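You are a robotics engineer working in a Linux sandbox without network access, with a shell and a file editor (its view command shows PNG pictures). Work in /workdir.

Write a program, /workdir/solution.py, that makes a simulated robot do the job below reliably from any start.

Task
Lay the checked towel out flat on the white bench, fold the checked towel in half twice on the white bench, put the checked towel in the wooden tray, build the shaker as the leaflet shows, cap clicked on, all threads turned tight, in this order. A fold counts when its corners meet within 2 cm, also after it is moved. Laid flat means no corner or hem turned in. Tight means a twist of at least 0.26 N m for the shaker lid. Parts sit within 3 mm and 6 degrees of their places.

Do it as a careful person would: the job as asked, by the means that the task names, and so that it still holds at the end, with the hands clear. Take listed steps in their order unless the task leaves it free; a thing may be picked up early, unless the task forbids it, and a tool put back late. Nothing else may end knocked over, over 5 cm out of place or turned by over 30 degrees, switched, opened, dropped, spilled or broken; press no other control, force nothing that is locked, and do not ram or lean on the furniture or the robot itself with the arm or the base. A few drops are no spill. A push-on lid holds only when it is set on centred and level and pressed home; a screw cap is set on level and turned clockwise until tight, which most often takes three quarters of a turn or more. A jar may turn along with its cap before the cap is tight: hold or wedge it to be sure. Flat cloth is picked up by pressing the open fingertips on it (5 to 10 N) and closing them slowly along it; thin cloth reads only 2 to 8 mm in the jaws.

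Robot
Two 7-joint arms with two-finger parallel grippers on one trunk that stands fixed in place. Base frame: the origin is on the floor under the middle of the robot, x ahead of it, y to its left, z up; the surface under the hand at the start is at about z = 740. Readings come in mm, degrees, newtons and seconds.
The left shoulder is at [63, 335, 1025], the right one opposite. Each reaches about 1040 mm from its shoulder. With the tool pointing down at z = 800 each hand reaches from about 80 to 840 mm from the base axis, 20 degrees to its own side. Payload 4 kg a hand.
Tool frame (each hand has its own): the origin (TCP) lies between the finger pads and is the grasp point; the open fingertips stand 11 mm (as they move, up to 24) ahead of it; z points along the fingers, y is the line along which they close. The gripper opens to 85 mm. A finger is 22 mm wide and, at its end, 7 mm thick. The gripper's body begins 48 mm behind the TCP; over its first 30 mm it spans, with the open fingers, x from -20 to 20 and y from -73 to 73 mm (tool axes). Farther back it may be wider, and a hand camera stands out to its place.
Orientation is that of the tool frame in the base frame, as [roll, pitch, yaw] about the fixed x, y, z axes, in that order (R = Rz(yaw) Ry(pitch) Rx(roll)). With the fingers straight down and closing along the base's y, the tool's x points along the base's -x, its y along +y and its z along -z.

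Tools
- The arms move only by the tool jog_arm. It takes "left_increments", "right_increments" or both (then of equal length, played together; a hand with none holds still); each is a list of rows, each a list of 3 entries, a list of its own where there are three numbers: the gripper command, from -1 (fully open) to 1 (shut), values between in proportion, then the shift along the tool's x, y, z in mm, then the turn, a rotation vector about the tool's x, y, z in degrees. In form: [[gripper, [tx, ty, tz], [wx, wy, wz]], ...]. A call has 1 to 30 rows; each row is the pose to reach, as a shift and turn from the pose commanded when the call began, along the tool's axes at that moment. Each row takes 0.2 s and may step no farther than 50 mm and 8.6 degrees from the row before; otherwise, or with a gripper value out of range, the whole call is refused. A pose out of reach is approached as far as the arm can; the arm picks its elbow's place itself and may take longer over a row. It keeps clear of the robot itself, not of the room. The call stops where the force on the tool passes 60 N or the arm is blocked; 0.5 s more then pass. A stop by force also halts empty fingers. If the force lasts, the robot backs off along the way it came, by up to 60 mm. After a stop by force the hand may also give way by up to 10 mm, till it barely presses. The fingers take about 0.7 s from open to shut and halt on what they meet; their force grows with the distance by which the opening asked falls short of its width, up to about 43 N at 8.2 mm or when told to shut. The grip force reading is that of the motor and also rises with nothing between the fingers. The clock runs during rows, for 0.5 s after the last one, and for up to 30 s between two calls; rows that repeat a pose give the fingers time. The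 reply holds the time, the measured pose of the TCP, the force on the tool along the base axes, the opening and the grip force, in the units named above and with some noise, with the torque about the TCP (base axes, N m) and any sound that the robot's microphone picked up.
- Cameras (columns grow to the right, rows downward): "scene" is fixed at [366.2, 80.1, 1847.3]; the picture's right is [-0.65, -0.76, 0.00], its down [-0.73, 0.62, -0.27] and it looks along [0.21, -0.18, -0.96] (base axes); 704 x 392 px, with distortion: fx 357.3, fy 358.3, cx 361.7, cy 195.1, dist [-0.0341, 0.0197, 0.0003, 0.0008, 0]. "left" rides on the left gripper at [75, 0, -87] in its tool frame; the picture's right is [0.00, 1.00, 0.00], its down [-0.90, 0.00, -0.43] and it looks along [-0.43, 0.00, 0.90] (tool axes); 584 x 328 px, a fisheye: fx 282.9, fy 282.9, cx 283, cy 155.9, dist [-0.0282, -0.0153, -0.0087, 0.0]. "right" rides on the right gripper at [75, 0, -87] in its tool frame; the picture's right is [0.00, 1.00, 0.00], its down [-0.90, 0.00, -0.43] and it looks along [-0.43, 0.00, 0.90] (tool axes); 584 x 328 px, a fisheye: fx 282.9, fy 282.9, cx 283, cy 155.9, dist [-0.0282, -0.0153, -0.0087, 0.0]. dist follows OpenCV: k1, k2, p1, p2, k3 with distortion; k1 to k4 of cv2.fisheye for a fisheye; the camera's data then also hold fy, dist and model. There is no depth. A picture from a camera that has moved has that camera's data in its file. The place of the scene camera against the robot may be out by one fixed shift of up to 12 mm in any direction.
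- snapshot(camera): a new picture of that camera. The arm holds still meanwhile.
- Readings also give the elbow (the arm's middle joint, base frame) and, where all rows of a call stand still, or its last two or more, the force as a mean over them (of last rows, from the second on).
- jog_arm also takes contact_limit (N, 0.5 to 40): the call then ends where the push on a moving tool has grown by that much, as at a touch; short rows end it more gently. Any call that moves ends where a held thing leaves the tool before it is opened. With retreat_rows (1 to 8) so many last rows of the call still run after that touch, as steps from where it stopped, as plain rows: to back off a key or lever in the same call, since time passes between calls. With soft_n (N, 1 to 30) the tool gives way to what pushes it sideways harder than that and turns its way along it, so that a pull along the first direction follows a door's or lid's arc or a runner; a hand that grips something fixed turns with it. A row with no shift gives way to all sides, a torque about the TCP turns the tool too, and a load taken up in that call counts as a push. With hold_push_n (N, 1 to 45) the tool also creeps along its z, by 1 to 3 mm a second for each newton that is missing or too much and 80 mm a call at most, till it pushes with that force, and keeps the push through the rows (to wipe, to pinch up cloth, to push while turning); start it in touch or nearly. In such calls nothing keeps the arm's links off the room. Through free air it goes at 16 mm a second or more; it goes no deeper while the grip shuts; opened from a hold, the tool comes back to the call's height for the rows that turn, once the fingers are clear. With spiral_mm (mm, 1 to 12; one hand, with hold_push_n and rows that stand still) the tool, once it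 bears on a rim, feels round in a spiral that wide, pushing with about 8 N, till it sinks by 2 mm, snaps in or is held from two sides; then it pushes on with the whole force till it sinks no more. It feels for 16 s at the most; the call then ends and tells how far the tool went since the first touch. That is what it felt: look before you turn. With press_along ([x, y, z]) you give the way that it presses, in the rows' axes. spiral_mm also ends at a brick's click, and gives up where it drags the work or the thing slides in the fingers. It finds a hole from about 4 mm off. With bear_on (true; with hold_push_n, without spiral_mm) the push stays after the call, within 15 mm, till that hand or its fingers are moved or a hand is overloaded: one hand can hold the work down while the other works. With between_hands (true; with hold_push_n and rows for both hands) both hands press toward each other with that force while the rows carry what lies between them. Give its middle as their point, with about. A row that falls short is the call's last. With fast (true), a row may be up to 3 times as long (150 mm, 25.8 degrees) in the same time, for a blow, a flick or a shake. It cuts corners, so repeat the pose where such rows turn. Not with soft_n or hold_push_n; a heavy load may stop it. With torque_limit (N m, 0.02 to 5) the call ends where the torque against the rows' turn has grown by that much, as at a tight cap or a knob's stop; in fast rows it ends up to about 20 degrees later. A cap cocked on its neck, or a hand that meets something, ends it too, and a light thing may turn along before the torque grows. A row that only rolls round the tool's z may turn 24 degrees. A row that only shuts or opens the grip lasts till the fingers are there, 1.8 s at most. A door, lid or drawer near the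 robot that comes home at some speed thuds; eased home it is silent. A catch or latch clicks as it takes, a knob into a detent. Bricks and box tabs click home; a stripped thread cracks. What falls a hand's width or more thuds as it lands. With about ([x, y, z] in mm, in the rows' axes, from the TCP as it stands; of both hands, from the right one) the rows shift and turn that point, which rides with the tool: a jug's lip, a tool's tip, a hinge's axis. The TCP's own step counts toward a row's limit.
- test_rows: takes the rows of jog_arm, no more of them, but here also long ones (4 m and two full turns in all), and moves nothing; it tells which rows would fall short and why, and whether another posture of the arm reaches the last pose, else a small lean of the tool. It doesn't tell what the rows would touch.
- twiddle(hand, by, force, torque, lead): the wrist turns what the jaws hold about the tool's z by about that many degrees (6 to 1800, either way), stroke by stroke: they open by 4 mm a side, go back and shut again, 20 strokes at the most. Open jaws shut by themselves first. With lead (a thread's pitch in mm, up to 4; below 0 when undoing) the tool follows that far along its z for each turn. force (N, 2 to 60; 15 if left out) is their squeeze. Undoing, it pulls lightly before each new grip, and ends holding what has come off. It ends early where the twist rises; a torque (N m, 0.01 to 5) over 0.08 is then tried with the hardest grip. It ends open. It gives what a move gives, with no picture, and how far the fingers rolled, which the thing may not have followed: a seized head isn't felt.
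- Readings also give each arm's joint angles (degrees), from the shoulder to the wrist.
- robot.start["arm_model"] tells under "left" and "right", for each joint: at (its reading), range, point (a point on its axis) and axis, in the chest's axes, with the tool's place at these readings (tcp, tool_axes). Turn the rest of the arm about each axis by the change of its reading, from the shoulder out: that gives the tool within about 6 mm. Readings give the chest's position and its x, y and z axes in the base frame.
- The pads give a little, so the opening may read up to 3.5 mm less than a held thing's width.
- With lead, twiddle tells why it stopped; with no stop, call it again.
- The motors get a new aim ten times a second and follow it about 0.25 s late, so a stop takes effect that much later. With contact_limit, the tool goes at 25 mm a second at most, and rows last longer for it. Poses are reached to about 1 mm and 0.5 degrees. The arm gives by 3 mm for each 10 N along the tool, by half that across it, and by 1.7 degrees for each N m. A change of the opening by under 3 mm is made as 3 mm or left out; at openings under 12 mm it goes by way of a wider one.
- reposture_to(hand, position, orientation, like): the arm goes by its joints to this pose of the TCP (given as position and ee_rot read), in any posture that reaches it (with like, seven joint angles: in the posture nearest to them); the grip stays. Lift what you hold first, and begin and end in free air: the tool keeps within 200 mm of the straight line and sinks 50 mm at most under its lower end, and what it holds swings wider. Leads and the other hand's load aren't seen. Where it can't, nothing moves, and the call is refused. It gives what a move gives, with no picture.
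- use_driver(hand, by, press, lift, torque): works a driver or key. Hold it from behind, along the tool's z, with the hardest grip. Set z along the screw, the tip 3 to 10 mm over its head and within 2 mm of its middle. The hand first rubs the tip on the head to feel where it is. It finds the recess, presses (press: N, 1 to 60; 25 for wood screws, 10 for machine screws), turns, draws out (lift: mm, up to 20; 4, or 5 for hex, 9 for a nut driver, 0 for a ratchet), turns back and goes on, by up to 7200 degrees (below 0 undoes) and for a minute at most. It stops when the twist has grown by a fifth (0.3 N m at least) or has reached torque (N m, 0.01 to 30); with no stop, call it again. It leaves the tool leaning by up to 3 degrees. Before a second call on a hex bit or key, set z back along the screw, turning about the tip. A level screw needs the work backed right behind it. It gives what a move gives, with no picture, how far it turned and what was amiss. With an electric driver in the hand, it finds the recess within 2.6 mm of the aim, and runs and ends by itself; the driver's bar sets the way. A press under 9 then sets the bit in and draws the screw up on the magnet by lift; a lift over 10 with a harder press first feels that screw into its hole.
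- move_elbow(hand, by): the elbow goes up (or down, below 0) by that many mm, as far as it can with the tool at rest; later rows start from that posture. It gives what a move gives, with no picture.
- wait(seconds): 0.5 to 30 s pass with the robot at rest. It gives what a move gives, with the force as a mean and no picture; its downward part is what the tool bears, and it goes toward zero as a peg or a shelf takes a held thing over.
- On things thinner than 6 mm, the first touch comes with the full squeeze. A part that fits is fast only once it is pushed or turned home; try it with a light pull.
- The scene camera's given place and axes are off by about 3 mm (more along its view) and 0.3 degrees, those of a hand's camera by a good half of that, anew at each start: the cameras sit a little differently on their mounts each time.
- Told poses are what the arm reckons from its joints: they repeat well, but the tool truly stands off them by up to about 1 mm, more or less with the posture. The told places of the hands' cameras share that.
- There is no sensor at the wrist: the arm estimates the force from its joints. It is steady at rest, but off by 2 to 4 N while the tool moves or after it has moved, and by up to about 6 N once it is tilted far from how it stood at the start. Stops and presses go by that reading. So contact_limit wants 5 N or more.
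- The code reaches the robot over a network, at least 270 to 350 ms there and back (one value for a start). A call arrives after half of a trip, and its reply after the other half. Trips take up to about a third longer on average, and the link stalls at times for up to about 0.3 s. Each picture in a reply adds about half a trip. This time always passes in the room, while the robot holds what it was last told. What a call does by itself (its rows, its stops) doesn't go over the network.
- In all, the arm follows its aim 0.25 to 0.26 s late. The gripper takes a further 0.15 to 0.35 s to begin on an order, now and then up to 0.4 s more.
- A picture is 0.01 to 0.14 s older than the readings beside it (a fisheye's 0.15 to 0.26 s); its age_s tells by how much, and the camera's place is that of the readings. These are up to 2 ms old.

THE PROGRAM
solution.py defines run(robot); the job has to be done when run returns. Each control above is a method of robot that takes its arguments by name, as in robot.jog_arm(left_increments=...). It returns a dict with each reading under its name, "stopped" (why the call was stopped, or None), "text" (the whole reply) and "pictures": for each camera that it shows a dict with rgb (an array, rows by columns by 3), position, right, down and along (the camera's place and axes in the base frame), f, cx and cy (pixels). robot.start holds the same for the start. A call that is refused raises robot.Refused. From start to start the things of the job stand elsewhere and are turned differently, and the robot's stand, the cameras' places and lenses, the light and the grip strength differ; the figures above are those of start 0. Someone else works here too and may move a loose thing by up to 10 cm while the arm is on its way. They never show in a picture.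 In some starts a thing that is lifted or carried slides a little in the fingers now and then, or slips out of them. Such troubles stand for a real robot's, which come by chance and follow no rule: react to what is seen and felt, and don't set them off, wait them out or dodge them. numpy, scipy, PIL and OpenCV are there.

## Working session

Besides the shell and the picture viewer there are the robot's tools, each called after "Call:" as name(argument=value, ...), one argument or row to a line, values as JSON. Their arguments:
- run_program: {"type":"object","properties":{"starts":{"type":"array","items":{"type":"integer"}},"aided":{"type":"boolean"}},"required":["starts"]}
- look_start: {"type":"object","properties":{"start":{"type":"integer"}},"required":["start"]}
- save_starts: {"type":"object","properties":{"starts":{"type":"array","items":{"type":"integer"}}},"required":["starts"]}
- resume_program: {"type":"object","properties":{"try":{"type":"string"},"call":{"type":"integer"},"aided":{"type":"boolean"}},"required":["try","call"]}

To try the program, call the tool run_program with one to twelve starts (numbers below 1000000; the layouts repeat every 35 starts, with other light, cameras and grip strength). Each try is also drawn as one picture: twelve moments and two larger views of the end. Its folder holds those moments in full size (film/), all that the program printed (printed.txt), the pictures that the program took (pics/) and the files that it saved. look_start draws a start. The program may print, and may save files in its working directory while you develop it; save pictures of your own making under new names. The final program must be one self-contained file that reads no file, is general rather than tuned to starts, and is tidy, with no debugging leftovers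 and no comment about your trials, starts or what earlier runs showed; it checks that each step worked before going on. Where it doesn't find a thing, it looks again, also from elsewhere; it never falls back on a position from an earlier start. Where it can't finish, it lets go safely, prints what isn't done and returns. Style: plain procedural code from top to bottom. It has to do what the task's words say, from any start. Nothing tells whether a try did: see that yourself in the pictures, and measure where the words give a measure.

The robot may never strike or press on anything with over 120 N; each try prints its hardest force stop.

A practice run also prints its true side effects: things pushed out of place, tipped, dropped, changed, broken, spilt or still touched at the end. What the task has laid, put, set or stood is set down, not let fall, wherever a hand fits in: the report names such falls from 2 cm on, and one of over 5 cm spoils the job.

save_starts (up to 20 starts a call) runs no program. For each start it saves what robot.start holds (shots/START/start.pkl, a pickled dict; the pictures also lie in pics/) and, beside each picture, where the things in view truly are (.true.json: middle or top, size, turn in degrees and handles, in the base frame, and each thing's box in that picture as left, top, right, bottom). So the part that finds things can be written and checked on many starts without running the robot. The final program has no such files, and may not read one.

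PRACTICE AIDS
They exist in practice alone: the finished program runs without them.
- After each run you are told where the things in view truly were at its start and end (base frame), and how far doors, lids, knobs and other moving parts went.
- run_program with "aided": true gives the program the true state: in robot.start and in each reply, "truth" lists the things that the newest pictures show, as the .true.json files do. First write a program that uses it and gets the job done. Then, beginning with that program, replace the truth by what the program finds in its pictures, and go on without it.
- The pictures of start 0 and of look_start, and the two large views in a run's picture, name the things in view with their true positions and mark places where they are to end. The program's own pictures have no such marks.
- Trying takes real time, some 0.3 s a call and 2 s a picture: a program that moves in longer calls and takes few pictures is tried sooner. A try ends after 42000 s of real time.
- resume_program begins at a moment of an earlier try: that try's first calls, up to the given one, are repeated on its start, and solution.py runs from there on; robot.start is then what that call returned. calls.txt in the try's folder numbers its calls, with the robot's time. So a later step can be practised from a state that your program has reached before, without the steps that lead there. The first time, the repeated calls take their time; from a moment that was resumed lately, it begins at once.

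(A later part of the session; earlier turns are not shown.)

```bash
cd /workdir; sed -n 1,300p src/c_towel.py
```

```text
# ---------------------------------------------------------------- holding cloth

def clamp(hands):
    """Shuts the fingers with their full force, which they only reach once they are off the bench."""
    play({hand: [here(hand, 6), here(hand, 6, 3 * UP), here(hand, 0, 3 * UP), here(hand, 0, 3 * UP)] for hand in hands})
    for _ in range(3):
        weak = [hand for hand in hands if now["reply"][hand + "_finger_force"] < 19]
        if weak:
            play({hand: [here(hand, gap(hand) + 4, UP), here(hand, 0, UP), here(hand, 0, UP)] for hand in weak})


def pinch(spots, opening):
    """Presses the open fingertips on the cloth at {hand: (place, yaw)} and closes them along it."""
    aim.update({hand: (yaw, UPRIGHT) for hand, (place, yaw) in spots.items()})
    tilts = {hand: level_tilt(hand, np.r_[place, TOP + 8], yaw) for hand, (place, yaw) in spots.items()}
    log("    >> tilts", {hand: round(float(np.linalg.norm(t))) for hand, t in tilts.items()})  #dev
    glide({hand: by_tips(hand, np.r_[place, TOP + 60], yaw, tilts[hand], opening) for hand, (place, yaw) in spots.items()})
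    for opening in (opening, opening + 6, opening + 12):
        goals = {hand: by_tips(hand, np.r_[place, TOP + 8], yaw, tilts[hand], opening) for hand, (place, yaw) in spots.items()}
        play({hand: line(pos(hand), rot(hand), *goal, step=99, count=3) + [goal] * 2 for hand, goal in goals.items()})
        closing = [opening] * 3 + list(np.linspace(opening, 13, (opening - 8) // 5))
        bear({hand: [here(hand, g, rot(hand)[:, 2] * (tip_reach(opening) - tip_reach(g))) for g in closing] for hand in spots}, 7)
        clamp(list(spots))
        spots = {hand: spots[hand] for hand in spots if gap(hand) < 0.5}
        if not spots:
            return
        play({hand: [here(hand, opening + 6)] * 2 for hand in spots})
    raise Trouble("the fingers did not catch the towel")


def sweep(goals, count, power=1.0, yaws=None, tilt=None):
    """Carries pinched cloth to {hand: fingertips}, starting and ending softly. With a power over 1 it goes across early."""
    progress = np.cumsum(np.convolve(np.ones(count), np.ones(4))) / (4 * count)
    paths = {}
    for hand, goal in goals.items():
        start, (yaw0, tilt0) = tip(hand), aim[hand]
        aim[hand] = yaw1, tilt1 = yaws[hand] if yaws else yaw0, tilt0 if tilt is None else tilt
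        offset = turn_vector(rot(hand) @ by_tips(hand, start, yaw0, tilt0)[1].T)
        paths[hand] = []
        for s in progress:
            tips = start + (goal - start) * [1 - (1 - s) ** power, 1 - (1 - s) ** power, s]
            r = by_tips(hand, tips, yaw0 + (yaw1 - yaw0) * s, np.multiply(tilt0, 1 - s) + np.multiply(tilt1, s))[1]
            r = turn(offset * (1 - s)) @ r
            paths[hand].append((tips - 24 * r[:, 2], r, 0))
    play(paths)
    check_held(goals)


def check_held(hands):
    if any(gap(hand) < 0.4 for hand in hands):
        raise Trouble("the towel slipped out of the fingers")


def has_layers(hand, count):
    return 1.17 * count - 0.73 < gap(hand) < count + 3.3


def let_go(hands, opening, rise=80):
    play({hand: [here(hand, opening)] * 3 + line(pos(hand), rot(hand), *here(hand, opening, (UP - rot(hand)[:, 2]) * rise / 2), count=5)
          for hand in hands})


def scoop(hand, place, inward, opening):
    """Takes the cloth by an edge that lies on the bench: one finger holds it down while the other slides in under it."""
    def pose(g, lead=0):
        tilt = np.cross(np.r_[inward, 0], UP) * min(10, math.degrees(math.asin(2 / (g + 7))))
        p, r, _ = by_tips(hand, np.r_[place + inward * (opening - 10 - g / 2), TOP + 9], yaw_across(inward, 0), tilt, g)
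        return p, r, max(13, g - lead)
    first = pose(opening)
    move(hand, first[0] + 40 * UP, first[1], opening)
    if move(hand, first[0], step=8, contact_limit=12):
        return False
    tw("scoop", hand)  #dev
    closing = [pose(g, 5) for g in np.linspace(opening, 13, (opening - 8) // 5)]
    bear({hand: [first] * 3 + closing}, 10, press_along=downward(hand))
    clamp([hand])
    log("    >> scoop", gap(hand))  #dev
    tw("scooped", hand)  #dev
    return has_layers(hand, 2)


def grip_overhang(hand, place, inward, r, opening, way, bite, layers):
    """Takes a hem that hangs over the bench's edge by its two faces, or else lets it be. The lower fingertip follows way: (inward, z)."""
    side = np.sign(r[:2, 1] @ inward)
    drift = 1.3 * (r[:2, 2] - inward * (r[:2, 2] @ inward)) / -r[2, 2]

    def pose(s, z, g=opening):
        return by_finger(np.r_[place + inward * s + drift * (TOP + 8 - z), z], r, g, side)
    entry = pose(*way[0])
    move(hand, pose(way[0][0], TOP + 50)[0], r, opening)
    move(hand, pose(way[0][0], TOP + 8)[0])
    if move(hand, entry[0], step=5, contact_limit=10):
        deepest = way[0][1] + pos(hand)[2] - entry[0][2] + 2
        log("    !! deepest", deepest)  #dev
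        if deepest > TOP - 10:
            raise Trouble("there is no room for the fingers beside the bench")
        way = [(s, max(z, deepest)) for s, z in way]
    play({hand: line(pos(hand), rot(hand), *pose(*way[1]), count=3) + [pose(*point) for point in way[2:] + way[-1:]]})
    tw("under", hand)  #dev
    last, z = way[-1]
    closing = [pose(last + (bite - last) * s, z, opening + (13 - opening) * s) for s in np.linspace(0, 1, 13)]
    play({hand: jaws_first(closing) + [pose(bite, z, 0)] * 3})
    if now["reply"][hand + "_finger_force"] < 19:
        clamp([hand])
    log("    >> overhang", gap(hand))  #dev
    if has_layers(hand, layers):
        return True
    tw("missed", hand)  #dev
    play({hand: jaws_first(closing[::-1]) + [pose(*point) for point in way[-1:] + way[::-1]] + [pose(way[0][0], TOP + 50)]})
    return False


def slide_off(hand, way, opening):
    """Opens a little, with the lower finger kept still, draws the fingers out along this way and lifts them."""
    tips, r = tip(hand), rot(hand)
    shifts = [np.multiply(way, s) for s in (0, 0, 0, *range(0, 50, 5))]
    play({hand: [by_finger(tips + shift, r, opening, -1) for shift in shifts + [shifts[-1] + z * UP for z in (15, 50)]]})


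# ---------------------------------------------------------------- the towel

LONG, WIDE = 452.0, 314.0


def look_pose(hand, centre):
    """A pose beside centre from which the hand's camera looks straight down."""
    side = 1 if hand == "left" else -1
    return np.r_[centre + [0, side * 165], TOP + 260], turn([-25 * side, 0, 0]) @ down(-90 * side), 85


def hover(centre):
    goals = {hand: look_pose(hand, np.array(centre, float)) for hand in HANDS}
    for hand in reversed(HANDS):
        if np.linalg.norm(turn_vector(goals[hand][1] @ rot(hand).T)) > 50:
            swing(hand, *goals[hand][:2])
    glide(goals)


def look_down(centre):
    hover(centre)
    return [snap(hand) for hand in HANDS]


def find_scene():
    """Finds the towel, the bench's front edge, the foot of the leaflet and the tray."""
    first = [prepared(now["robot"].start["pictures"][hand], 85) for hand in HANDS]
    if now["reply"]["right_joint angles"][1] < 0 or now["reply"]["right_elbow"][1] < -450:
        call("move_elbow", hand="right", by=120)
    swing("left", [430, 200, 1080], down(-120))
    first.append(snap("left"))
    outline = towel_outline(first, (550, -100), 450)
    centres = [(520, -100), (520, 80), (520, -250)]
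    if outline is not None:
        centres.insert(0, outline.mean(0))
    for _ in range(6):
        centre = centres.pop(0)
        mark("start")  #dev
        pics = look_down(centre)
        outline = towel_outline(pics, centre, 330)
        if outline is not None and np.linalg.norm(outline.mean(0) - centre) < 25:
            break
        if outline is not None:
            centres.insert(0, outline.mean(0))
        if not centres:
            raise Trouble("the towel was not found")
    if outline is None:
        raise Trouble("the towel was not found")
    middle, near = outline.mean(0), outline[:, 0].min()
    edge = front_edge(pics, middle[1], near - 150, near + 25) or front_edge(look_down(centre - [80, 0]), middle[1], near - 220, near + 25)
    if edge is None:
        raise Trouble("the bench's edge was not found")
    scene.update(middle=middle, outline=outline, edge=edge, foot=leaflet_foot(pics, middle[1], edge + 385, edge + 560))
    scene["tray"] = tray_pose(first + pics, middle + [30, 320], edge) or look_at_tray(middle + [30, 320])
    log("    >> scene", middle.round(), round(edge, 1), [round(scene["foot"](middle[1] + y)) for y in (-156, 156)], scene["tray"])  #dev
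    return pics


def look_at_tray(guess):
    for shift in ((0, -50), (0, 70), (110, 0), (-90, 0)):
        p = np.r_[guess + shift, TOP + 280]
        swing("left", p, lean("left", p, -90))
        mark("tray")  #dev
        tray = tray_pose([snap("left")], guess, scene["edge"])
        if tray:
            log("    >> tray", tray)  #dev
            return tray
    raise Trouble("the tray was not found")


def tray_rim(near, far):
    """The y of the tray's rightmost point between these distances from the bench's edge."""
    centre, angle = scene["tray"]
    corners = [centre + (a * heading(angle) + b * heading(angle + 90))[:2] for a, b in ((-145, 110), (-145, -110), (145, -110), (145, 110))]
    rim = np.vstack([np.linspace(a, b, 40) for a, b in zip(corners, corners[1:])])
    return rim[(rim[:, 0] > scene["edge"] + near) & (rim[:, 0] < scene["edge"] + far), 1].min(initial=1000)


def nudge_tray():
    """Slides the tray a little to the left where it leaves the towel too little room. Tells whether it did."""
    need = min(40, scene["middle"][1] + max(191 - tray_rim(-50, 240), 161 - tray_rim(-50, LONG + 13)))
    log("    >> nudge", round(need))  #dev
    if need < 8:
        return False
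    centre, angle = scene["tray"]
    pose = lambda s, z: by_tips("left", np.r_[centre, TOP + z] + s * heading(angle + 90), angle - 90, opening=85)
    move("left", *pose(60, 140))
    move("left", *pose(60, 16), step=20)
    move("left", *pose(93 + need, 16), step=6, contact_limit=25)
    play({"left": [here("left", 85, shift) for shift in ((0, -12, 0), (0, -12, 120))]})
    scene["tray"] = look_at_tray(centre + [0, need])
    return True


def nudge_leaflet():
    """Slides the leaflet a little back where it leaves the towel too little room. Tells whether it did."""
    ys = {"left": scene["middle"][1] + 50, "right": scene["middle"][1] - 140}
    need = {hand: np.clip(scene["edge"] + LONG - 5 - scene["foot"](y), -14, 36) for hand, y in ys.items()}
    log("    >> leaflet", need)  #dev
    if max(need.values()) < 18:
        return False
    hover(scene["middle"])

    def pose(hand, s, z):
        side = 1 if hand == "left" else -1
        return by_tips(hand, np.array([scene["foot"](ys[hand]) - 7 + s, ys[hand], TOP + z + 3]), -90 * side, (-20 * side, 0, 0))
    play({hand: [pose(hand, -40, 90), pose(hand, -14, 30), pose(hand, -14, 9), pose(hand, -14, 9)] for hand in HANDS})
    tw("leaflet", "left")  #dev
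    play({hand: line(pos(hand), rot(hand), *pose(hand, need[hand], 9), count=10) for hand in HANDS}, contact_limit=12)
    tw("leaflet pushed", "left")  #dev
    play({hand: [here(hand, 0, shift) for shift in ((-10, 0, 8), (-50, 0, 90))] for hand in HANDS})
    return True


def pinch_row(cells, row, left, right, opening):
    """Pinches the towel with both hands, at these offsets (away, to the left) from the two outer squares of a row."""
    a, b = check_at(cells, row, 7)[0], check_at(cells, row, 0)[0]
    across = unit(a - b)
    axes = np.array([-left_of(across), across])
    pinch({"left": (a + left @ axes, yaw_across(axes[0], -90)), "right": (b + right @ axes, yaw_across(axes[0], 90))}, opening)


def lay_back(y, longer):
    """Lifts the pinched towel, so that its flaps fall open, and lays it down with its far hem first. It hangs longer by {hand: mm}."""
    near = min(scene["edge"], math.sqrt(700 ** 2 - (SHOULDER["left"][1] - y - 135) ** 2) - 237)
    left, right = tip("left"), tip("right")
    sides = {"left": left[1], "right": right[1] + 4}
    sweep({hand: np.array([left[0] - 33, sides[hand], TOP + 290 + longer[hand]]) for hand in HANDS}, 12, yaws={"left": -90, "right": 90})
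    y -= (sides["left"] + sides["right"]) / 2
    sweep({hand: np.array([near + 380, y + sides[hand], TOP + 270 + longer[hand]]) for hand in HANDS}, 7)
    sweep({hand: np.array([near + 125 - longer[hand], y + sides[hand], TOP + 35 + 0.7 * longer[hand]]) for hand in HANDS}, 14, 1.35)
    let_go(HANDS, 45)


def shake_out(pics, y):
    """Takes the crumpled towel at two squares on its far side and lays it down anew."""
    outline = towel_outline(pics, scene["middle"], 330)
    if outline is None:
        raise Trouble("the towel was lost from sight")
    dots = np.array([p for pic in pics for p in dark_checks(pic, TOP + 4)])

    def square(offset):
        nearest = dots[np.linalg.norm(dots - outline.mean(0) - offset, axis=1).argmin()]
        return dots[np.linalg.norm(dots - nearest, axis=1) < 14].mean(0)
    pinch({"left": (square((34, 129)) + [14.5, -5], -90), "right": (square((72, -140)) + [8, -18], 90)}, 50)
    lay_back(y - 18, {"left": 0, "right": 35})


def drape(cells, reach, y, far):
    """Hangs the towel by the ends of its far hem in front of the bench, and draws it up over the edge till that hem is at far."""
    def hold(columns, aside):
        seen = [column for column in columns if (0, column) in cells] or columns[:1]
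        column = next((column for column in seen if reach[column] >= 22), seen[0])
        return 14 if reach[column] >= 22 else -5, aside if column == columns[0] else PITCH * (column - columns[0])
    edge = scene["edge"]
    holds = {"left": hold((7, 6, 5), -5), "right": hold((0, 1, 2), -19)}
    pinch_row(cells, 0, holds["left"], holds["right"], 46)
    span = 7 * PITCH + holds["left"][1] - holds["right"][1]
    span = np.clip(np.linalg.norm(tip("left") - tip("right")), span - 8, span + 1)
    sides = {"left": y + span / 2, "right": y - span / 2}
    to = lambda x, z, way: {hand: np.array([x, sides[hand], z]) + way * (holds[hand][0] - 14) for hand in HANDS}
    sweep(to(edge - 25, TOP + 445, UP), 22, 0.8, {"left": -90, "right": 90})
    sweep(to(edge - 20, TOP + 260, UP), 6)
    sweep(to(far - 32, TOP + 25, heading(0)), 22)
    sweep(to(far - 32, TOP + 8, heading(0)), 2)
    play({hand: [here(hand, 14, (x, 0, 0)) for x in (0, 0, 5.5, 11, 16.5, 22)]
          + [here(hand, 30, (22 - 17 * s, 0, 70 * s)) for s in (0.25, 0.5, 0.75, 1)] for hand in HANDS})


def row_counts(cells, rows):
    return np.array([sum((row, column) in cells for column in range(8)) for row in range(rows)])


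def lies_flat(cells, reach, least, far):
    """All rows of squares show, but for one that hangs over the bench's edge, and the far hem runs out fully in at least so many columns."""
    counts = row_counts(cells, 11)
    if counts[:10].min() < 6 or counts[:10].sum() < 77 or ((reach >= 22) & (reach <= 40)).sum() < least:
        return False
    return counts[10] >= 5 or check_at(cells, 10, 4)[0][0] < scene["edge"] + 10 and check_at(cells, 0, 4)[0][0] > far - 58
```

```bash
cd /workdir; sed -n 301,570p src/c_towel.py
```

```text
def lay_flat(pics):
    y = min(scene["middle"][1] + 8, tray_rim(-50, LONG + 13) - WIDE / 2 - 12)
    far = min(scene["foot"](y - WIDE / 2) + 2, scene["foot"](y + WIDE / 2) + 2, scene["edge"] + LONG + 13)
    cells, reach = {}, None
    for attempt in range(8):
        counts = row_counts(cells, 10)
        try:
            if counts[7:].sum() >= 16:
                mark("l1")  #dev
                pinch_row(cells, 6, (0, -13), (0, -10), 46)
                lay_back(y, {"left": 35, "right": 35})
            elif counts[:4].sum() >= 18:
                mark("flat")  #dev
                drape(cells, reach, y, far)
            else:
                mark("l1")  #dev
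                shake_out(pics, y)
        except Trouble:
            log("    !! flat step failed")  #dev
            let_go_safely()
        pics = look_down((scene["edge"] + 215, y))
        cells = scene["cells"] = lattice(pics, TOP + 2.5)
        reach = hem_reach(pics, cells) if cells else None
        log("    >> rows", row_counts(cells, 11), reach)  #dev
        if lies_flat(cells, reach, 5 - attempt // 2, far):
            return
    raise Trouble("the towel would not lie flat")


def fold_across():
    """Lifts the towel by its middle line, so that it hangs doubled, and draws it on to the bench with its hems overhanging."""
    edge = scene["edge"]
    y = min(scene["middle"][1] + 8, tray_rim(-50, 240) - 186)
    pinch_row(scene["cells"], 5, (4, -13), (6, -10), 44)
    span, skew = np.linalg.norm(tip("left") - tip("right")), 10
    left = y + WIDE / 2 - 18
    to = lambda x, z: {"left": np.array([x, left, z]), "right": np.array([x, left - span, z])}
    sweep(to(tip("left")[0], TOP + 250), 10, yaws={"left": -90, "right": 90})
    sweep(to(edge - 40, TOP + 250), 9)
    sweep(to(edge - 20, TOP + 160), 4)
    goals, slant = to(edge + 184, TOP + 12), math.degrees(skew / span)
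    goals["right"][0] += skew
    sweep(goals, 18, yaws={"left": slant - 90, "right": slant + 90}, tilt=(0, 20, 0))
    let_go(HANDS, 30)
    for shift in (165, 130):
        mark("f1")  #dev
        scene["cells"] = lattice(look_down((max(edge + shift, 235 + shift), y)), TOP + 6)
        counts = row_counts(scene["cells"], 8)
        log("    >> rows", counts)  #dev
        if counts[1:5].sum() >= 26 and counts[6:].sum() <= 3:
            return
    raise Trouble("the first fold is not even")


def carry(goals, rolls, count):
    """Carries the flap to {hand: fingertips}, while the hands roll to {hand: roll}."""
    paths = {}
    for hand, goal in goals.items():
        start, roll = tip(hand), now[hand + " roll"]
        offset = turn_vector(rot(hand) @ rolled(hand, start, roll).T)
        paths[hand] = []
        for s in np.arange(1, count + 1) / count:
            tips = start + (goal - start) * s
            r = turn(offset * (1 - s)) @ rolled(hand, tips, roll + (rolls[hand] - roll) * s)
            paths[hand].append((tips - 24 * r[:, 2], r, 0))
        now[hand + " roll"] = rolls[hand]
    play(paths)
    check_held(goals)


def take_left_side(cells):
    """The left hand takes the two overhanging corners and lifts the left edge by them. Then the right takes the far end of that edge.
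    Gives how far ahead of the corners the left fingertips hold."""
    edge, ahead, leftward = scene["edge"], np.array([1.0, 0]), np.array([0, 1.0])
    square, away, across = check_at(cells, 5, 7)
    corner = np.array([edge - 16, (square - 22 * away + 7 * across)[1]])
    above = np.r_[corner + 20, TOP + 120]
    swing("left", above, rolled("left", above, -28, 12))
    square = check_at(cells, 0, 7)[0]
    above = np.r_[square + [0, -145], TOP + 190]
    swing("right", above, lean("right", above, 0))
    play({"right": [by_tips("right", np.r_[square - 20 * away - 30 * across, TOP + z], 0, (0, 15, 0)) for z in (60, 60, 30, 12, 12)]})
    bear({"right": [here("right", 0)] * 4}, 9, press_along=downward("right"), bear_on=True)
    way = [(-16, TOP - 41), (16, TOP - 40), (16, TOP - 25), (19, TOP - 8), (26, TOP + 7)]
    r = rolled("left", np.r_[corner, TOP], -28, 12)
    if not any(grip_overhang("left", corner + shift, -leftward, r, 85, way, 35, 2) for shift in ((0, 0), (1, 4), (2, -4), (0, 9))):
        raise Trouble("the fingers did not catch the two corners")
    tw("c shut", "left")  #dev
    move("right", pos("right") + 25 * UP, step=10)
    now.update({"left roll": -28, "right roll": 0})
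    carry({"left": tip("left") + [3 - 75 * rot("left")[0, 2], -13, 53]}, {"left": -15}, 6)
    for attempt in range(5):
        above = np.r_[square + [0, -10], TOP + 120]
        move("right", above, lean("right", above, 0), 80)
        mark("rod")  #dev
        seen = end_check(snap("right"), square, ahead, leftward, 11)
        log("    >> rod end moved", None if seen is None else (seen - square).round())  #dev
        if seen is not None and (seen - square)[1] > -20 and np.linalg.norm(seen - square) < 45:
            square = seen
        place = square - 10 * away + (5 - min(attempt, 3)) * across
        place[1] = max(place[1] - 4, min(place[1], tray_rim(place[0] - edge - 14, place[0] - edge + 14) - 26))
        if scoop("right", place, -across, 44):
            return -15 * r[0, 2]
        let_go(["right"], 44, 40)
    raise Trouble("the fingers did not catch the end of the fold")


def slid_by(pics, corner, along):
    """How far the lower half has slid to the left at its near and its far end, going by its outer squares."""
    dots = np.array([p for pic in pics for p in dark_checks(pic, TOP + 4)]).reshape(-1, 2) - corner
    ahead, off = dots @ along, dots @ left_of(along) - 32
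    outer = (off > -24) & (off < 7) & (ahead > 5) & (ahead < 240) & (dots[:, 0] + corner[0] > scene["edge"] + 10)
    halves = [off[outer & half] for half in (ahead < 120, ahead >= 120)]
    log("    >> outer", [h.round() for h in halves])  #dev
    return [np.median(half if len(half) else off[outer]) if outer.any() else 0 for half in halves]


def fold_along():
    """Turns the left half over on to the right one like a page, and aims it at where the lower corners are seen."""
    square, away, across = check_at(scene["cells"], 5, 0)
    near = square - 22 * away - 32 * across
    inset = take_left_side(scene["cells"])
    span = np.linalg.norm(tip("right") - tip("left")) + 1

    def flap(x, y, z, far_y, far_z, left_roll, right_roll, count):
        far = np.array([x + math.sqrt(span ** 2 - (far_y - y) ** 2 - (far_z - z) ** 2), far_y, TOP + far_z])
        carry({"left": np.array([x, y, TOP + z]), "right": far}, {"left": left_roll, "right": right_roll}, count)
    x, y = scene["edge"] + 32 + inset, tip("right")[1] - 8
    rest = max(min(tray_rim(-50, 240) - 212, scene["middle"][1] - 36), near[1] + 30)
    flap(x, y, 55, y + 4, 50, -15, -10, 6)
    flap(x, rest + 249, 74, rest + 246, 76, -10, -5, 8)
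    flap(x, rest + 178, 130, rest + 166, 129, 0, 0, 6)
    mark("f2 top")  #dev
    ahead, leftward = np.array([1.0, 0]), np.array([0, 1.0])
    near = end_check(snap("left"), np.array([scene["edge"] + 30, rest + 36]), -ahead, -leftward)
    far = end_check(snap("right"), np.array([scene["edge"] + 235, rest + 20]), ahead, -leftward)
    log("    >> base", near, far)  #dev
    if near is None and far is None:
        raise Trouble("the towel's lower half was not seen")
    near, far = far - [203, -20] if near is None else near, near + [203, -20] if far is None else far
    along = unit(far - near)
    near, far = near - 25 * along - 32 * left_of(along), far + 3 * along - 32 * left_of(along)

    def approach(short, z, far_z, roll, count):
        along = unit(far - near)
        x, y = near + inset * along + 43 * left_of(along)
        flap(x, y + short, z, (far + 34 * left_of(along))[1] + short, far_z, roll, roll * 8 / 7, count)
    approach(128, 127, 130, 0, 2)
    approach(92, 100, 123, 13, 4)
    for short, z, far_z, roll, count in ((52, 62, 102, 26, 5), (22, 36, 72, 31, 4)):
        log("    >> corners", near.round(), far.round())  #dev
        approach(short, z, far_z, roll, count)
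        mark("f2 pull")  #dev
        slid = slid_by([snap(hand) for hand in HANDS], near, unit(far - near))
        near, far = near + leftward * slid[0], far + leftward * slid[1]
    log("    >> corners", near.round(), far.round())  #dev
    approach(7, 21, 44, 34, 3)
    approach(0, 12, 15, 35, 3)
    tw("f2 laid", "left")  #dev
    slide_off("right", (0.15, -0.8, 0.5), 26)
    tw("f2 far off", "right")  #dev
    slide_off("left", (-1, 0, 0), 13)
    tw("f2 open", "left")  #dev
    above = np.r_[max(near[0] + 80, 380), near[1] + 300, TOP + 220]
    move("left", above, lean("left", above, 0), 85)
    scene["packet"] = look_at_packet((near + far) / 2 + [0, WIDE / 4]) or (near, unit(far - near))


def packet_corner(pic):
    """The near right corner of the twice-folded towel, going by the squares of its top layer, and the direction of its long side."""
    cells = lattice([pic], TOP + 9)
    rows = np.flatnonzero(row_counts(cells, 8) >= 2)
    log("    >> packet", row_counts(cells, 8))  #dev
    if not 3 <= len(rows) <= 6:
        return None
    square, along, across = check_at(cells, rows[-1], 0)
    return (square - 33 * along, along) if abs(bearing(along)) < 25 else None


def look_at_packet(guess):
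    for shift, height in ((25, 230), (-20, 190), (-60, 150)):
        p = np.r_[guess + [shift, 0], TOP + height]
        move("right", p, lean("right", p, 0), 85)
        mark("packet")  #dev
        pic = snap("right")
        packet = packet_corner(pic)
        if packet and np.linalg.norm(packet[0] + [LONG / 4, WIDE / 4] - guess) < 55:
            return packet
    if towel_outline([pic], guess, 200) is None:
        raise Trouble("the folded towel was not found")
    print("The folded towel's top layer is not smooth.")
    return None


def take_packet(r, opening):
    """The right hand slides the packet a little over the bench's edge, and the left takes all its layers there."""
    edge, (corner, along) = scene["edge"], scene["packet"]
    x, y = corner + along * LONG / 2 + left_of(along) * (WIDE / 4 - 5)
    depth, overhang, shy = (33, 27, 0) if edge > 260 else (20, 22, 5)
    hem = np.array([min(corner[0], edge - overhang), corner[1] + 24])
    aside, above = np.array([x + 32, y - 170, TOP + 220]), np.r_[hem + [10, 0], TOP + 130]
    move("right", aside, lean("right", aside, 0), 70)
    swing("left", above, r)
    stop = x + 11 + hem[0] - corner[0]
    push = [(x + 32, z) for z in (90, 60, 25, 8, 2, 2)] + [(s, 2) for s in (*np.linspace(x + 32, stop, 12), stop)]
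    play({"right": [by_tips("right", np.array([s, y, TOP + z]), 0, opening=70) for s, z in push]})

    def push_on(by):
        play({"right": [here("right", 70, (-by * s, 0, 0)) for s in (0.25, 0.5, 0.75, 1, 1)]})
    for _ in range(4):
        for _ in range(3):
            mark("t pushed")  #dev
            packet = packet_corner(snap("left"))
            if not packet or np.linalg.norm(packet[0] + [0, 24] - hem) > 50:
                break
            hem[1], short = packet[0][1] + 24, packet[0][0] - hem[0]
            log("    >> short", round(short))  #dev
            if short < 5:
                hem[0] += np.clip(short, -6, 0)
                break
            push_on(short)
        deep = min(edge - 7 - hem[0], 27)
        way = [(-9, TOP - depth), (deep - shy, TOP - depth + 1), (deep - 0.7 * shy, TOP - depth / 2), (deep, TOP - 4), (deep + 4, TOP + 7)]
        if grip_overhang("left", hem, np.array([1.0, 0]), r, opening, way, deep + 8 + shy, 4):
            tw("t pinched", "left")  #dev
            play({"right": [here("right", 70, shift) for shift in ((6, 0, 8), (8, 0, 50), (40, -200, 190))]})
            return
        move("left", above)
        if hem[0] > edge - depth - 2:
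            hem[0] -= 7
            push_on(7)
    raise Trouble("the fingers did not catch all the layers")


def put_in_tray():
    """Lifts the packet by its hems and draws it over the tray's far rim down into the tray."""
    centre, angle = scene["tray"] = look_at_tray(scene["tray"][0])
    slope, opening = (np.interp(scene["edge"], (230, 330), ends) for ends in ((30, 42), (85, 72)))
    sideways = np.clip((-200 - scene["packet"][0][1]) / 4.7, 0, 16)

    def slant(yaw, back):
        return turn_vector(turn(heading(yaw + 90) * -back) @ turn(heading(yaw) * -sideways))
    take_packet(turn(slant(0, slope)) @ down(-90), opening)
    aim["left"] = (-90, slant(0, slope))
    sweep({"left": np.r_[tip("left")[:2] + [170, 0], TOP + 290]}, 15, 0.8, tilt=slant(0, 0))
    along = heading(angle)[:2]
    sweep({"left": np.r_[centre + 160 * along, TOP + 290]}, 14, yaws={"left": angle - 90}, tilt=slant(angle, 0))
    tw("t hang", "left")  #dev
    sweep({"left": np.r_[centre + 160 * along, TOP + 255]}, 3)
    sweep({"left": np.r_[centre - 86 * along - 44 * left_of(along), TOP + 15]}, 22, 1.2, tilt=slant(angle, 30))
    tw("t laid", "left")  #dev
    tips, r = tip("left"), rot("left")
    side = np.sign(r[:2, 1] @ along)
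    retreat = [(6, 0, 13), (6, 0, 13), (10, 0, 20), (10, 0, 26), (10, 0, 26)] + [(10 + 4 * k, 7 * k, 26) for k in range(1, 9)]
    play({"left": [by_finger(tips + np.r_[-along * back, z], r, opening, side) for back, z, opening in retreat]})
    for shift in (-25, 30):
        p = np.r_[centre + [0, shift], TOP + 230]
        move("left", p, lean("left", p, -90), 85)
        mark("end")  #dev
        outline = towel_outline([snap("left")], centre, 220)
        log("    >> in tray", None if outline is None else (outline.mean(0) - centre).round())  #dev
        if outline is not None and np.linalg.norm(outline.mean(0) - centre) < 50:
            return
    raise Trouble("the towel does not lie well inside the tray")
```

```bash
cd /workdir; sed -n 1,270p src/d_shaker.py
```

```text
# ---------------------------------------------------------------- the shaker's parts

# Width in the jaws, opening to come down with, radius; over the part's foot: where the fingertips meet something, where they hold.
PARTS = {"strainer": (9.3, 24, 27, 22, 24), "ball": (39, 60, 21, 0, 5), "ring": (60, 80, 32, 0, 1.5),
         "lid": (60.5, 80, 32, 0, 5), "cap": (26.7, 48, 15, 0, 6)}
# Height of a part's foot over the bench when it has been set on, how much more means that it stands on a rim, spirals to try then.
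SEATS = {"strainer": (129, 8, (5, 8)), "ring": (124.5, 14, ()), "lid": (143, 3, (5,)), "cap": (157.5, 7, (5, 8))}
RIM = 151  # height of the bottle's mouth
# Where the right hand looks over the parts: ahead of the bench's edge, to the left of the towel's middle, pitch.
LOOKOUTS = ((160, -223, 0), (290, -263, -20), (130, -70, 0), (320, -90, -10), (90, -330, 0))

loose = {}  # the parts still to be put in, and where they were last seen
misses = {}  # how often a part would not go on


def open_bench(name):
    """A test for the points where this part may lie."""
    taken = [(loose["strainer"], 35)] if name == "ball" and loose.get("strainer") is not None else []
    if scene.get("held"):
        taken += [(scene["work"] + [0, y], radius) for y, radius in ((0, 45), (70, 80), (150, 90))]
    taken += [(p, 22) for p in scene["outline"][::60]]
    rim = tray_rim(-50, 600)

    def test(points):
        x, y = points[..., 0], points[..., 1]
        far = np.maximum(scene["foot"](y) + 10, scene["edge"] + 410) if name in PARTS else scene["edge"] + 450
        good = (x > scene["edge"] - 5) & (x < far) & (y < rim - 10)
        for (a, b), radius in taken:
            good &= (x - a) ** 2 + (y - b) ** 2 > radius ** 2
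        return good
    return test


def note_parts(pics):
    centre = np.array([scene["edge"] + 215, scene["middle"][1] - 170])
    for name in loose:
        test = open_bench(name)
        place, score = max((spot(pic, name, centre, 330, allowed=test) for pic in pics), key=lambda found: found[1])
        loose[name] = place if score >= 1 else None
        log("    >> seen", name, place.round(), round(float(score), 1))  #dev
    if not scene.get("held"):
        scene["bottle"] = bottle_pose(pics, centre, 330, open_bench("bottle"))
        log("    >> seen bottle", scene["bottle"])  #dev


def fly(p, yaw=0, tilt=UPRIGHT):
    """Takes the empty right hand to a place, over the top of everything."""
    r = lean("right", p, yaw, tilt)
    if np.linalg.norm((p - pos("right"))[:2]) > 130 or np.linalg.norm(turn_vector(r @ rot("right").T)) > 25:
        if pos("right")[2] < TOP + 215:
            move("right", np.r_[pos("right")[:2], TOP + 230])
        above = np.r_[p[:2], max(p[2], TOP + 230)]
        swing("right", above, lean("right", above, yaw, tilt))
    move("right", p, r, 85)


def survey(wanted=None):
    """Looks over the parts from two places, and from more as long as the wanted one is not seen."""
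    pics = []
    for x, y, pitch in LOOKOUTS:
        fly(np.array([scene["edge"] + x, scene["middle"][1] + y, TOP + 270]), 0, (0, pitch, 0))
        mark("survey")  #dev
        pics.append(snap("right"))
        if len(pics) >= 2:
            note_parts(pics)
            if wanted is None or dict(loose, bottle=scene["bottle"])[wanted] is not None:
                return pics
    raise Trouble(f"the {wanted} was not found")


def locate(name):
    """Looks at a part from right above it, and gives that picture."""
    for _ in range(6):
        if loose[name] is None:
            survey(name)
        guess = loose[name]
        if scene.get("held") and np.linalg.norm(guess - scene["work"]) < 110:
            step_aside(guess)
        fly(np.r_[guess, TOP + 190])
        mark("close " + name)  #dev
        pic = snap("right")
        place, score = spot(pic, name, guess, 110, allowed=open_bench(name))
        log("    >> close", name, (place - scene["bias"]).round(1), round(float(score), 1))  #dev
        loose[name] = place - scene["bias"] if score >= 1 else None
        if score >= 1 and np.linalg.norm(place - guess) < 25:
            return pic
    raise Trouble(f"the {name} was not found")


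def obstacles(*but):
    """What stands about on the bench, as (place, radius, top)."""
    things = [(place, PARTS[name][2] + 22 * (name == "ring"), TOP + 48) for name, place in loose.items() if place is not None and name not in but]
    if scene["bottle"] and "bottle" not in but:
        middle, tilt, _ = scene["bottle"]
        things.append((middle[:2], 34 if tilt < 20 else 80, TOP + 174))
    return things


def lowest(place, r, drop, things):
    """The lowest height at which the right hand, with a load that reaches down by drop, clears everything here."""
    outline = ((place, 48, -drop), (place, 78, 30), (place + 75 * r[:2, 0], 38, 55))
    return max([TOP + 20 + drop] + [top + 10 - under for centre, radius, top in things for p, reach, under in outline
                                    if np.linalg.norm(p - centre) < radius + reach])


def free_yaw(centre, opening, things, tried):
    """The least turn of the hand, away from those tried, at which its fingers, and beside the bottle its body, have room."""
    def room(yaw):
        ahead, across = heading(yaw)[:2], heading(yaw + 90)[:2]
        fingers = [(centre + side * across * (opening / 2 + s), 12) for side in (1, -1) for s in (0, 12)]
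        body = [(centre + side * across * 55, 22) for side in (1, -1)] + [(centre + 75 * ahead, 35)]
        return min([6] + [np.linalg.norm(p - place) - radius - reach for place, radius, top in things
                          for p, reach in fingers + body * (top > TOP + 60)])
    return max(range(-90, 91, 10), key=lambda yaw: room(yaw) - abs(yaw) / 30 - sum(9 * heading(yaw - t)[0] ** 16 for t in tried))


def grasp(name):
    """Feels for the surface beside a part and takes the part. Gives the TCP's place as seen from the middle of its foot."""
    width, opening, _, met, held = PARTS[name]
    tried = []
    for _ in range(6):
        pic, centre, things = locate(name), loose[name], obstacles(name, "ring" if name == "ball" else None)
        loop = [(centre + 44 * heading(loop_heading(pic, centre, TOP + 12))[:2], 24, TOP)] if name == "ring" else []
        yaw = free_yaw(centre, opening, things + loop, tried)
        r = lean("right", np.r_[centre, TOP + 70], yaw)
        place, reach = centre - 10 * r[:2, 2], tip_reach(opening)
        if abs(yaw) > 25:
            swing("right", np.r_[place, TOP + 200], r)
        move("right", np.r_[place, max(TOP + 58 + reach, lowest(place, r, reach, things))], r, opening)
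        touched = sink("right", TOP - 7 + met + reach)
        level = pos("right")[2] - reach - met
        log("    >> touch", name, yaw, touched, round(level, 1))  #dev
        if touched and level < TOP + (19 if name == "ball" else 12):
            play({"right": [(np.r_[place, level + held + tip_reach(width)], r, opening)] * 2})
            jaws("right", 0)
            log("    >> got", name, gap("right"))  #dev
            if holds(name):
                return pos("right") - np.r_[centre, level]
            jaws("right", opening)
        else:
            tried.append(yaw)
        move("right", np.r_[place, TOP + 190])
    raise Trouble(f"the {name} could not be picked up")


def holds(name):
    width, slack = (60, 6) if name == "bottle" else (PARTS[name][0], 9 if name == "ball" else 4.5)
    return abs(gap("right") - width) < slack


def bring(name, grip, place):
    """Carries a part low over the bench to above this place. Tells whether it is still in the fingers."""
    start, r, things = pos("right")[:2], rot("right"), obstacles(name)
    stops = np.linspace(start, place + grip[:2], 2 + int(np.linalg.norm(place + grip[:2] - start) / 28))
    heights = [lowest(p, r, grip[2], things) for p in stops]
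    way = [np.r_[p, max(heights[max(k - 1, 0):k + 2])] for k, p in enumerate(stops)] + [np.r_[stops[-1], heights[-1]]] * 2
    way[0][2] = max(way[0][2], pos("right")[2])
    play({"right": [(p, r, 0) for p in way]})
    if holds(name):
        return True
    log("    >> SLIPPED", name)  #dev
    if name in loose:
        loose[name] = pos("right")[:2] if pos("right")[2] - grip[2] < TOP + 70 else None
    rise()
    return False


def rise(z=TOP + 230):
    move("right", np.r_[pos("right")[:2], max(z, pos("right")[2])], step=30)


def set_down(name, grip, place):
    if bring(name, grip, place):
        sink("right", TOP - 8 + grip[2])
        jaws("right", PARTS[name][1])
        loose[name] = place
        rise(TOP + 190)


def free_place(pics, near):
    """An even, empty place among the parts."""
    points = grid((scene["edge"] + 200, scene["middle"][1] - 265), 190, TOP + 4, 2.0)
    steps = [np.hypot(*np.gradient(cv2.GaussianBlur(np.log(sample(pic, points).mean(-1) + 0.1), (7, 7), 0))) for pic in pics]
    seen = np.isfinite(steps)
    even = seen.any(0) & (np.where(seen, steps, 0).sum(0) < 0.05 * seen.sum(0))
    room = np.minimum(2 * cv2.distanceTransform(np.uint8(even), cv2.DIST_L2, 3), 30)
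    for place, radius, _ in obstacles():
        room += np.minimum(np.linalg.norm(points[..., :2] - place, axis=-1) - radius - 50, 0)
    inside = (abs(points[..., 0] - scene["edge"] - 250) < 125) & (abs(points[..., 1] - points[..., 1].mean()) < 55)
    score = np.where(inside, room - np.linalg.norm(points[..., :2] - near, axis=-1) / 60, -999)
    return points[np.unravel_index(score.argmax(), score.shape)][:2]


def make_room(pics):
    """Moves the parts that lie where the towel is to be spread. Tells whether the hand went over to them."""
    def in_the_way():
        return [name for name, place in loose.items() if place is not None and place[1] > scene["middle"][1] - WIDE / 2 - 28]
    note_parts(pics)
    if not in_the_way():
        return False
    move("left", pos("left") + [0, 100, 0])
    pics = survey()
    for _ in range(4):
        for name in in_the_way():
            place = free_place(pics, loose[name])
            log("    >> clear", name, place)  #dev
            set_down(name, grasp(name), place)
    rise()
    return True


# ---------------------------------------------------------------- the bottle

def locate_bottle():
    for _ in range(6):
        if scene["bottle"] is None:
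            survey("bottle")
        guess = scene["bottle"][0][:2]
        fly(np.r_[guess, TOP + 250])
        mark("close bottle")  #dev
        scene["bottle"] = bottle_pose([snap("right")], guess, 180, open_bench("bottle"))
        log("    >> close bottle", scene["bottle"])  #dev
        if scene["bottle"] and np.linalg.norm(scene["bottle"][0][:2] - guess) < 30:
            return scene["bottle"]
    raise Trouble("the bottle was not found")


def raise_bottle(middle, tilt, az):
    """Stands a toppled bottle up. Where the hand can't get at it for that, it lays it nearer, with its mouth ahead."""
    p, yaw = middle + 12 * bottle_axis(tilt, az), float(np.clip(az, -160, 170))
    for pitch in np.arange(tilt - (58 if abs(az) < 60 else 90), -41, -1):
        r = turn(UP * yaw) @ turn([0, pitch, 0]) @ down(0)
        if wrist_span("right", p, r) < 716:
            break
    slant, (x, y) = tilt - pitch, scene["work"]
    swing("right", p - 70 * r[:, 2] + 70 * UP, r)
    move("right", p - 70 * r[:, 2], r, 85)
    move("right", p - 2 * r[:, 2], step=15, contact_limit=12)
    jaws("right", 0)
    if slant < 76:
        place, height, r = np.array([max(x + 60, 560), y]), 87, turn(UP * -10) @ turn([0, -slant, 0]) @ down(0)
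    else:
        place, height, r = np.array([min(x, 520), y - 20]), 31, turn([0, 90 - slant, 0]) @ down(0)
    log("    >> raise", slant, pitch, yaw, gap("right"))  #dev
    if holds("bottle"):
        move("right", p + [-25, 0, 90], step=20)
    if holds("bottle"):
        swing("right", np.r_[place, TOP + 160], r)
    if holds("bottle"):
        move("right", np.r_[place, TOP + height + 16], step=20)
        sink("right", TOP + height - 12)
    scene["bottle"] = (pos("right"), 0, 0)
    jaws("right", 85)
    move("right", pos("right") - 60 * rot("right")[:, 2] + 10 * UP, step=20)
    rise(TOP + 260)


def shift_bottle(centre):
    """Carries the standing bottle to the work place. Tells whether it got there."""
    r = lean("right", np.r_[centre, TOP + 185], 0)
    move("right", np.r_[centre, TOP + 185], r)
    if not move("right", np.r_[centre, TOP + 118], step=15, contact_limit=10):
        jaws("right", 0)
    there = holds("bottle") and bring("bottle", np.array([0, 0, 118]), scene["work"]) and sink("right", TOP + 100)
    scene["bottle"] = (pos("right"), 0, 0)
    jaws("right", 85)
    rise(TOP + 250)
    return there
```

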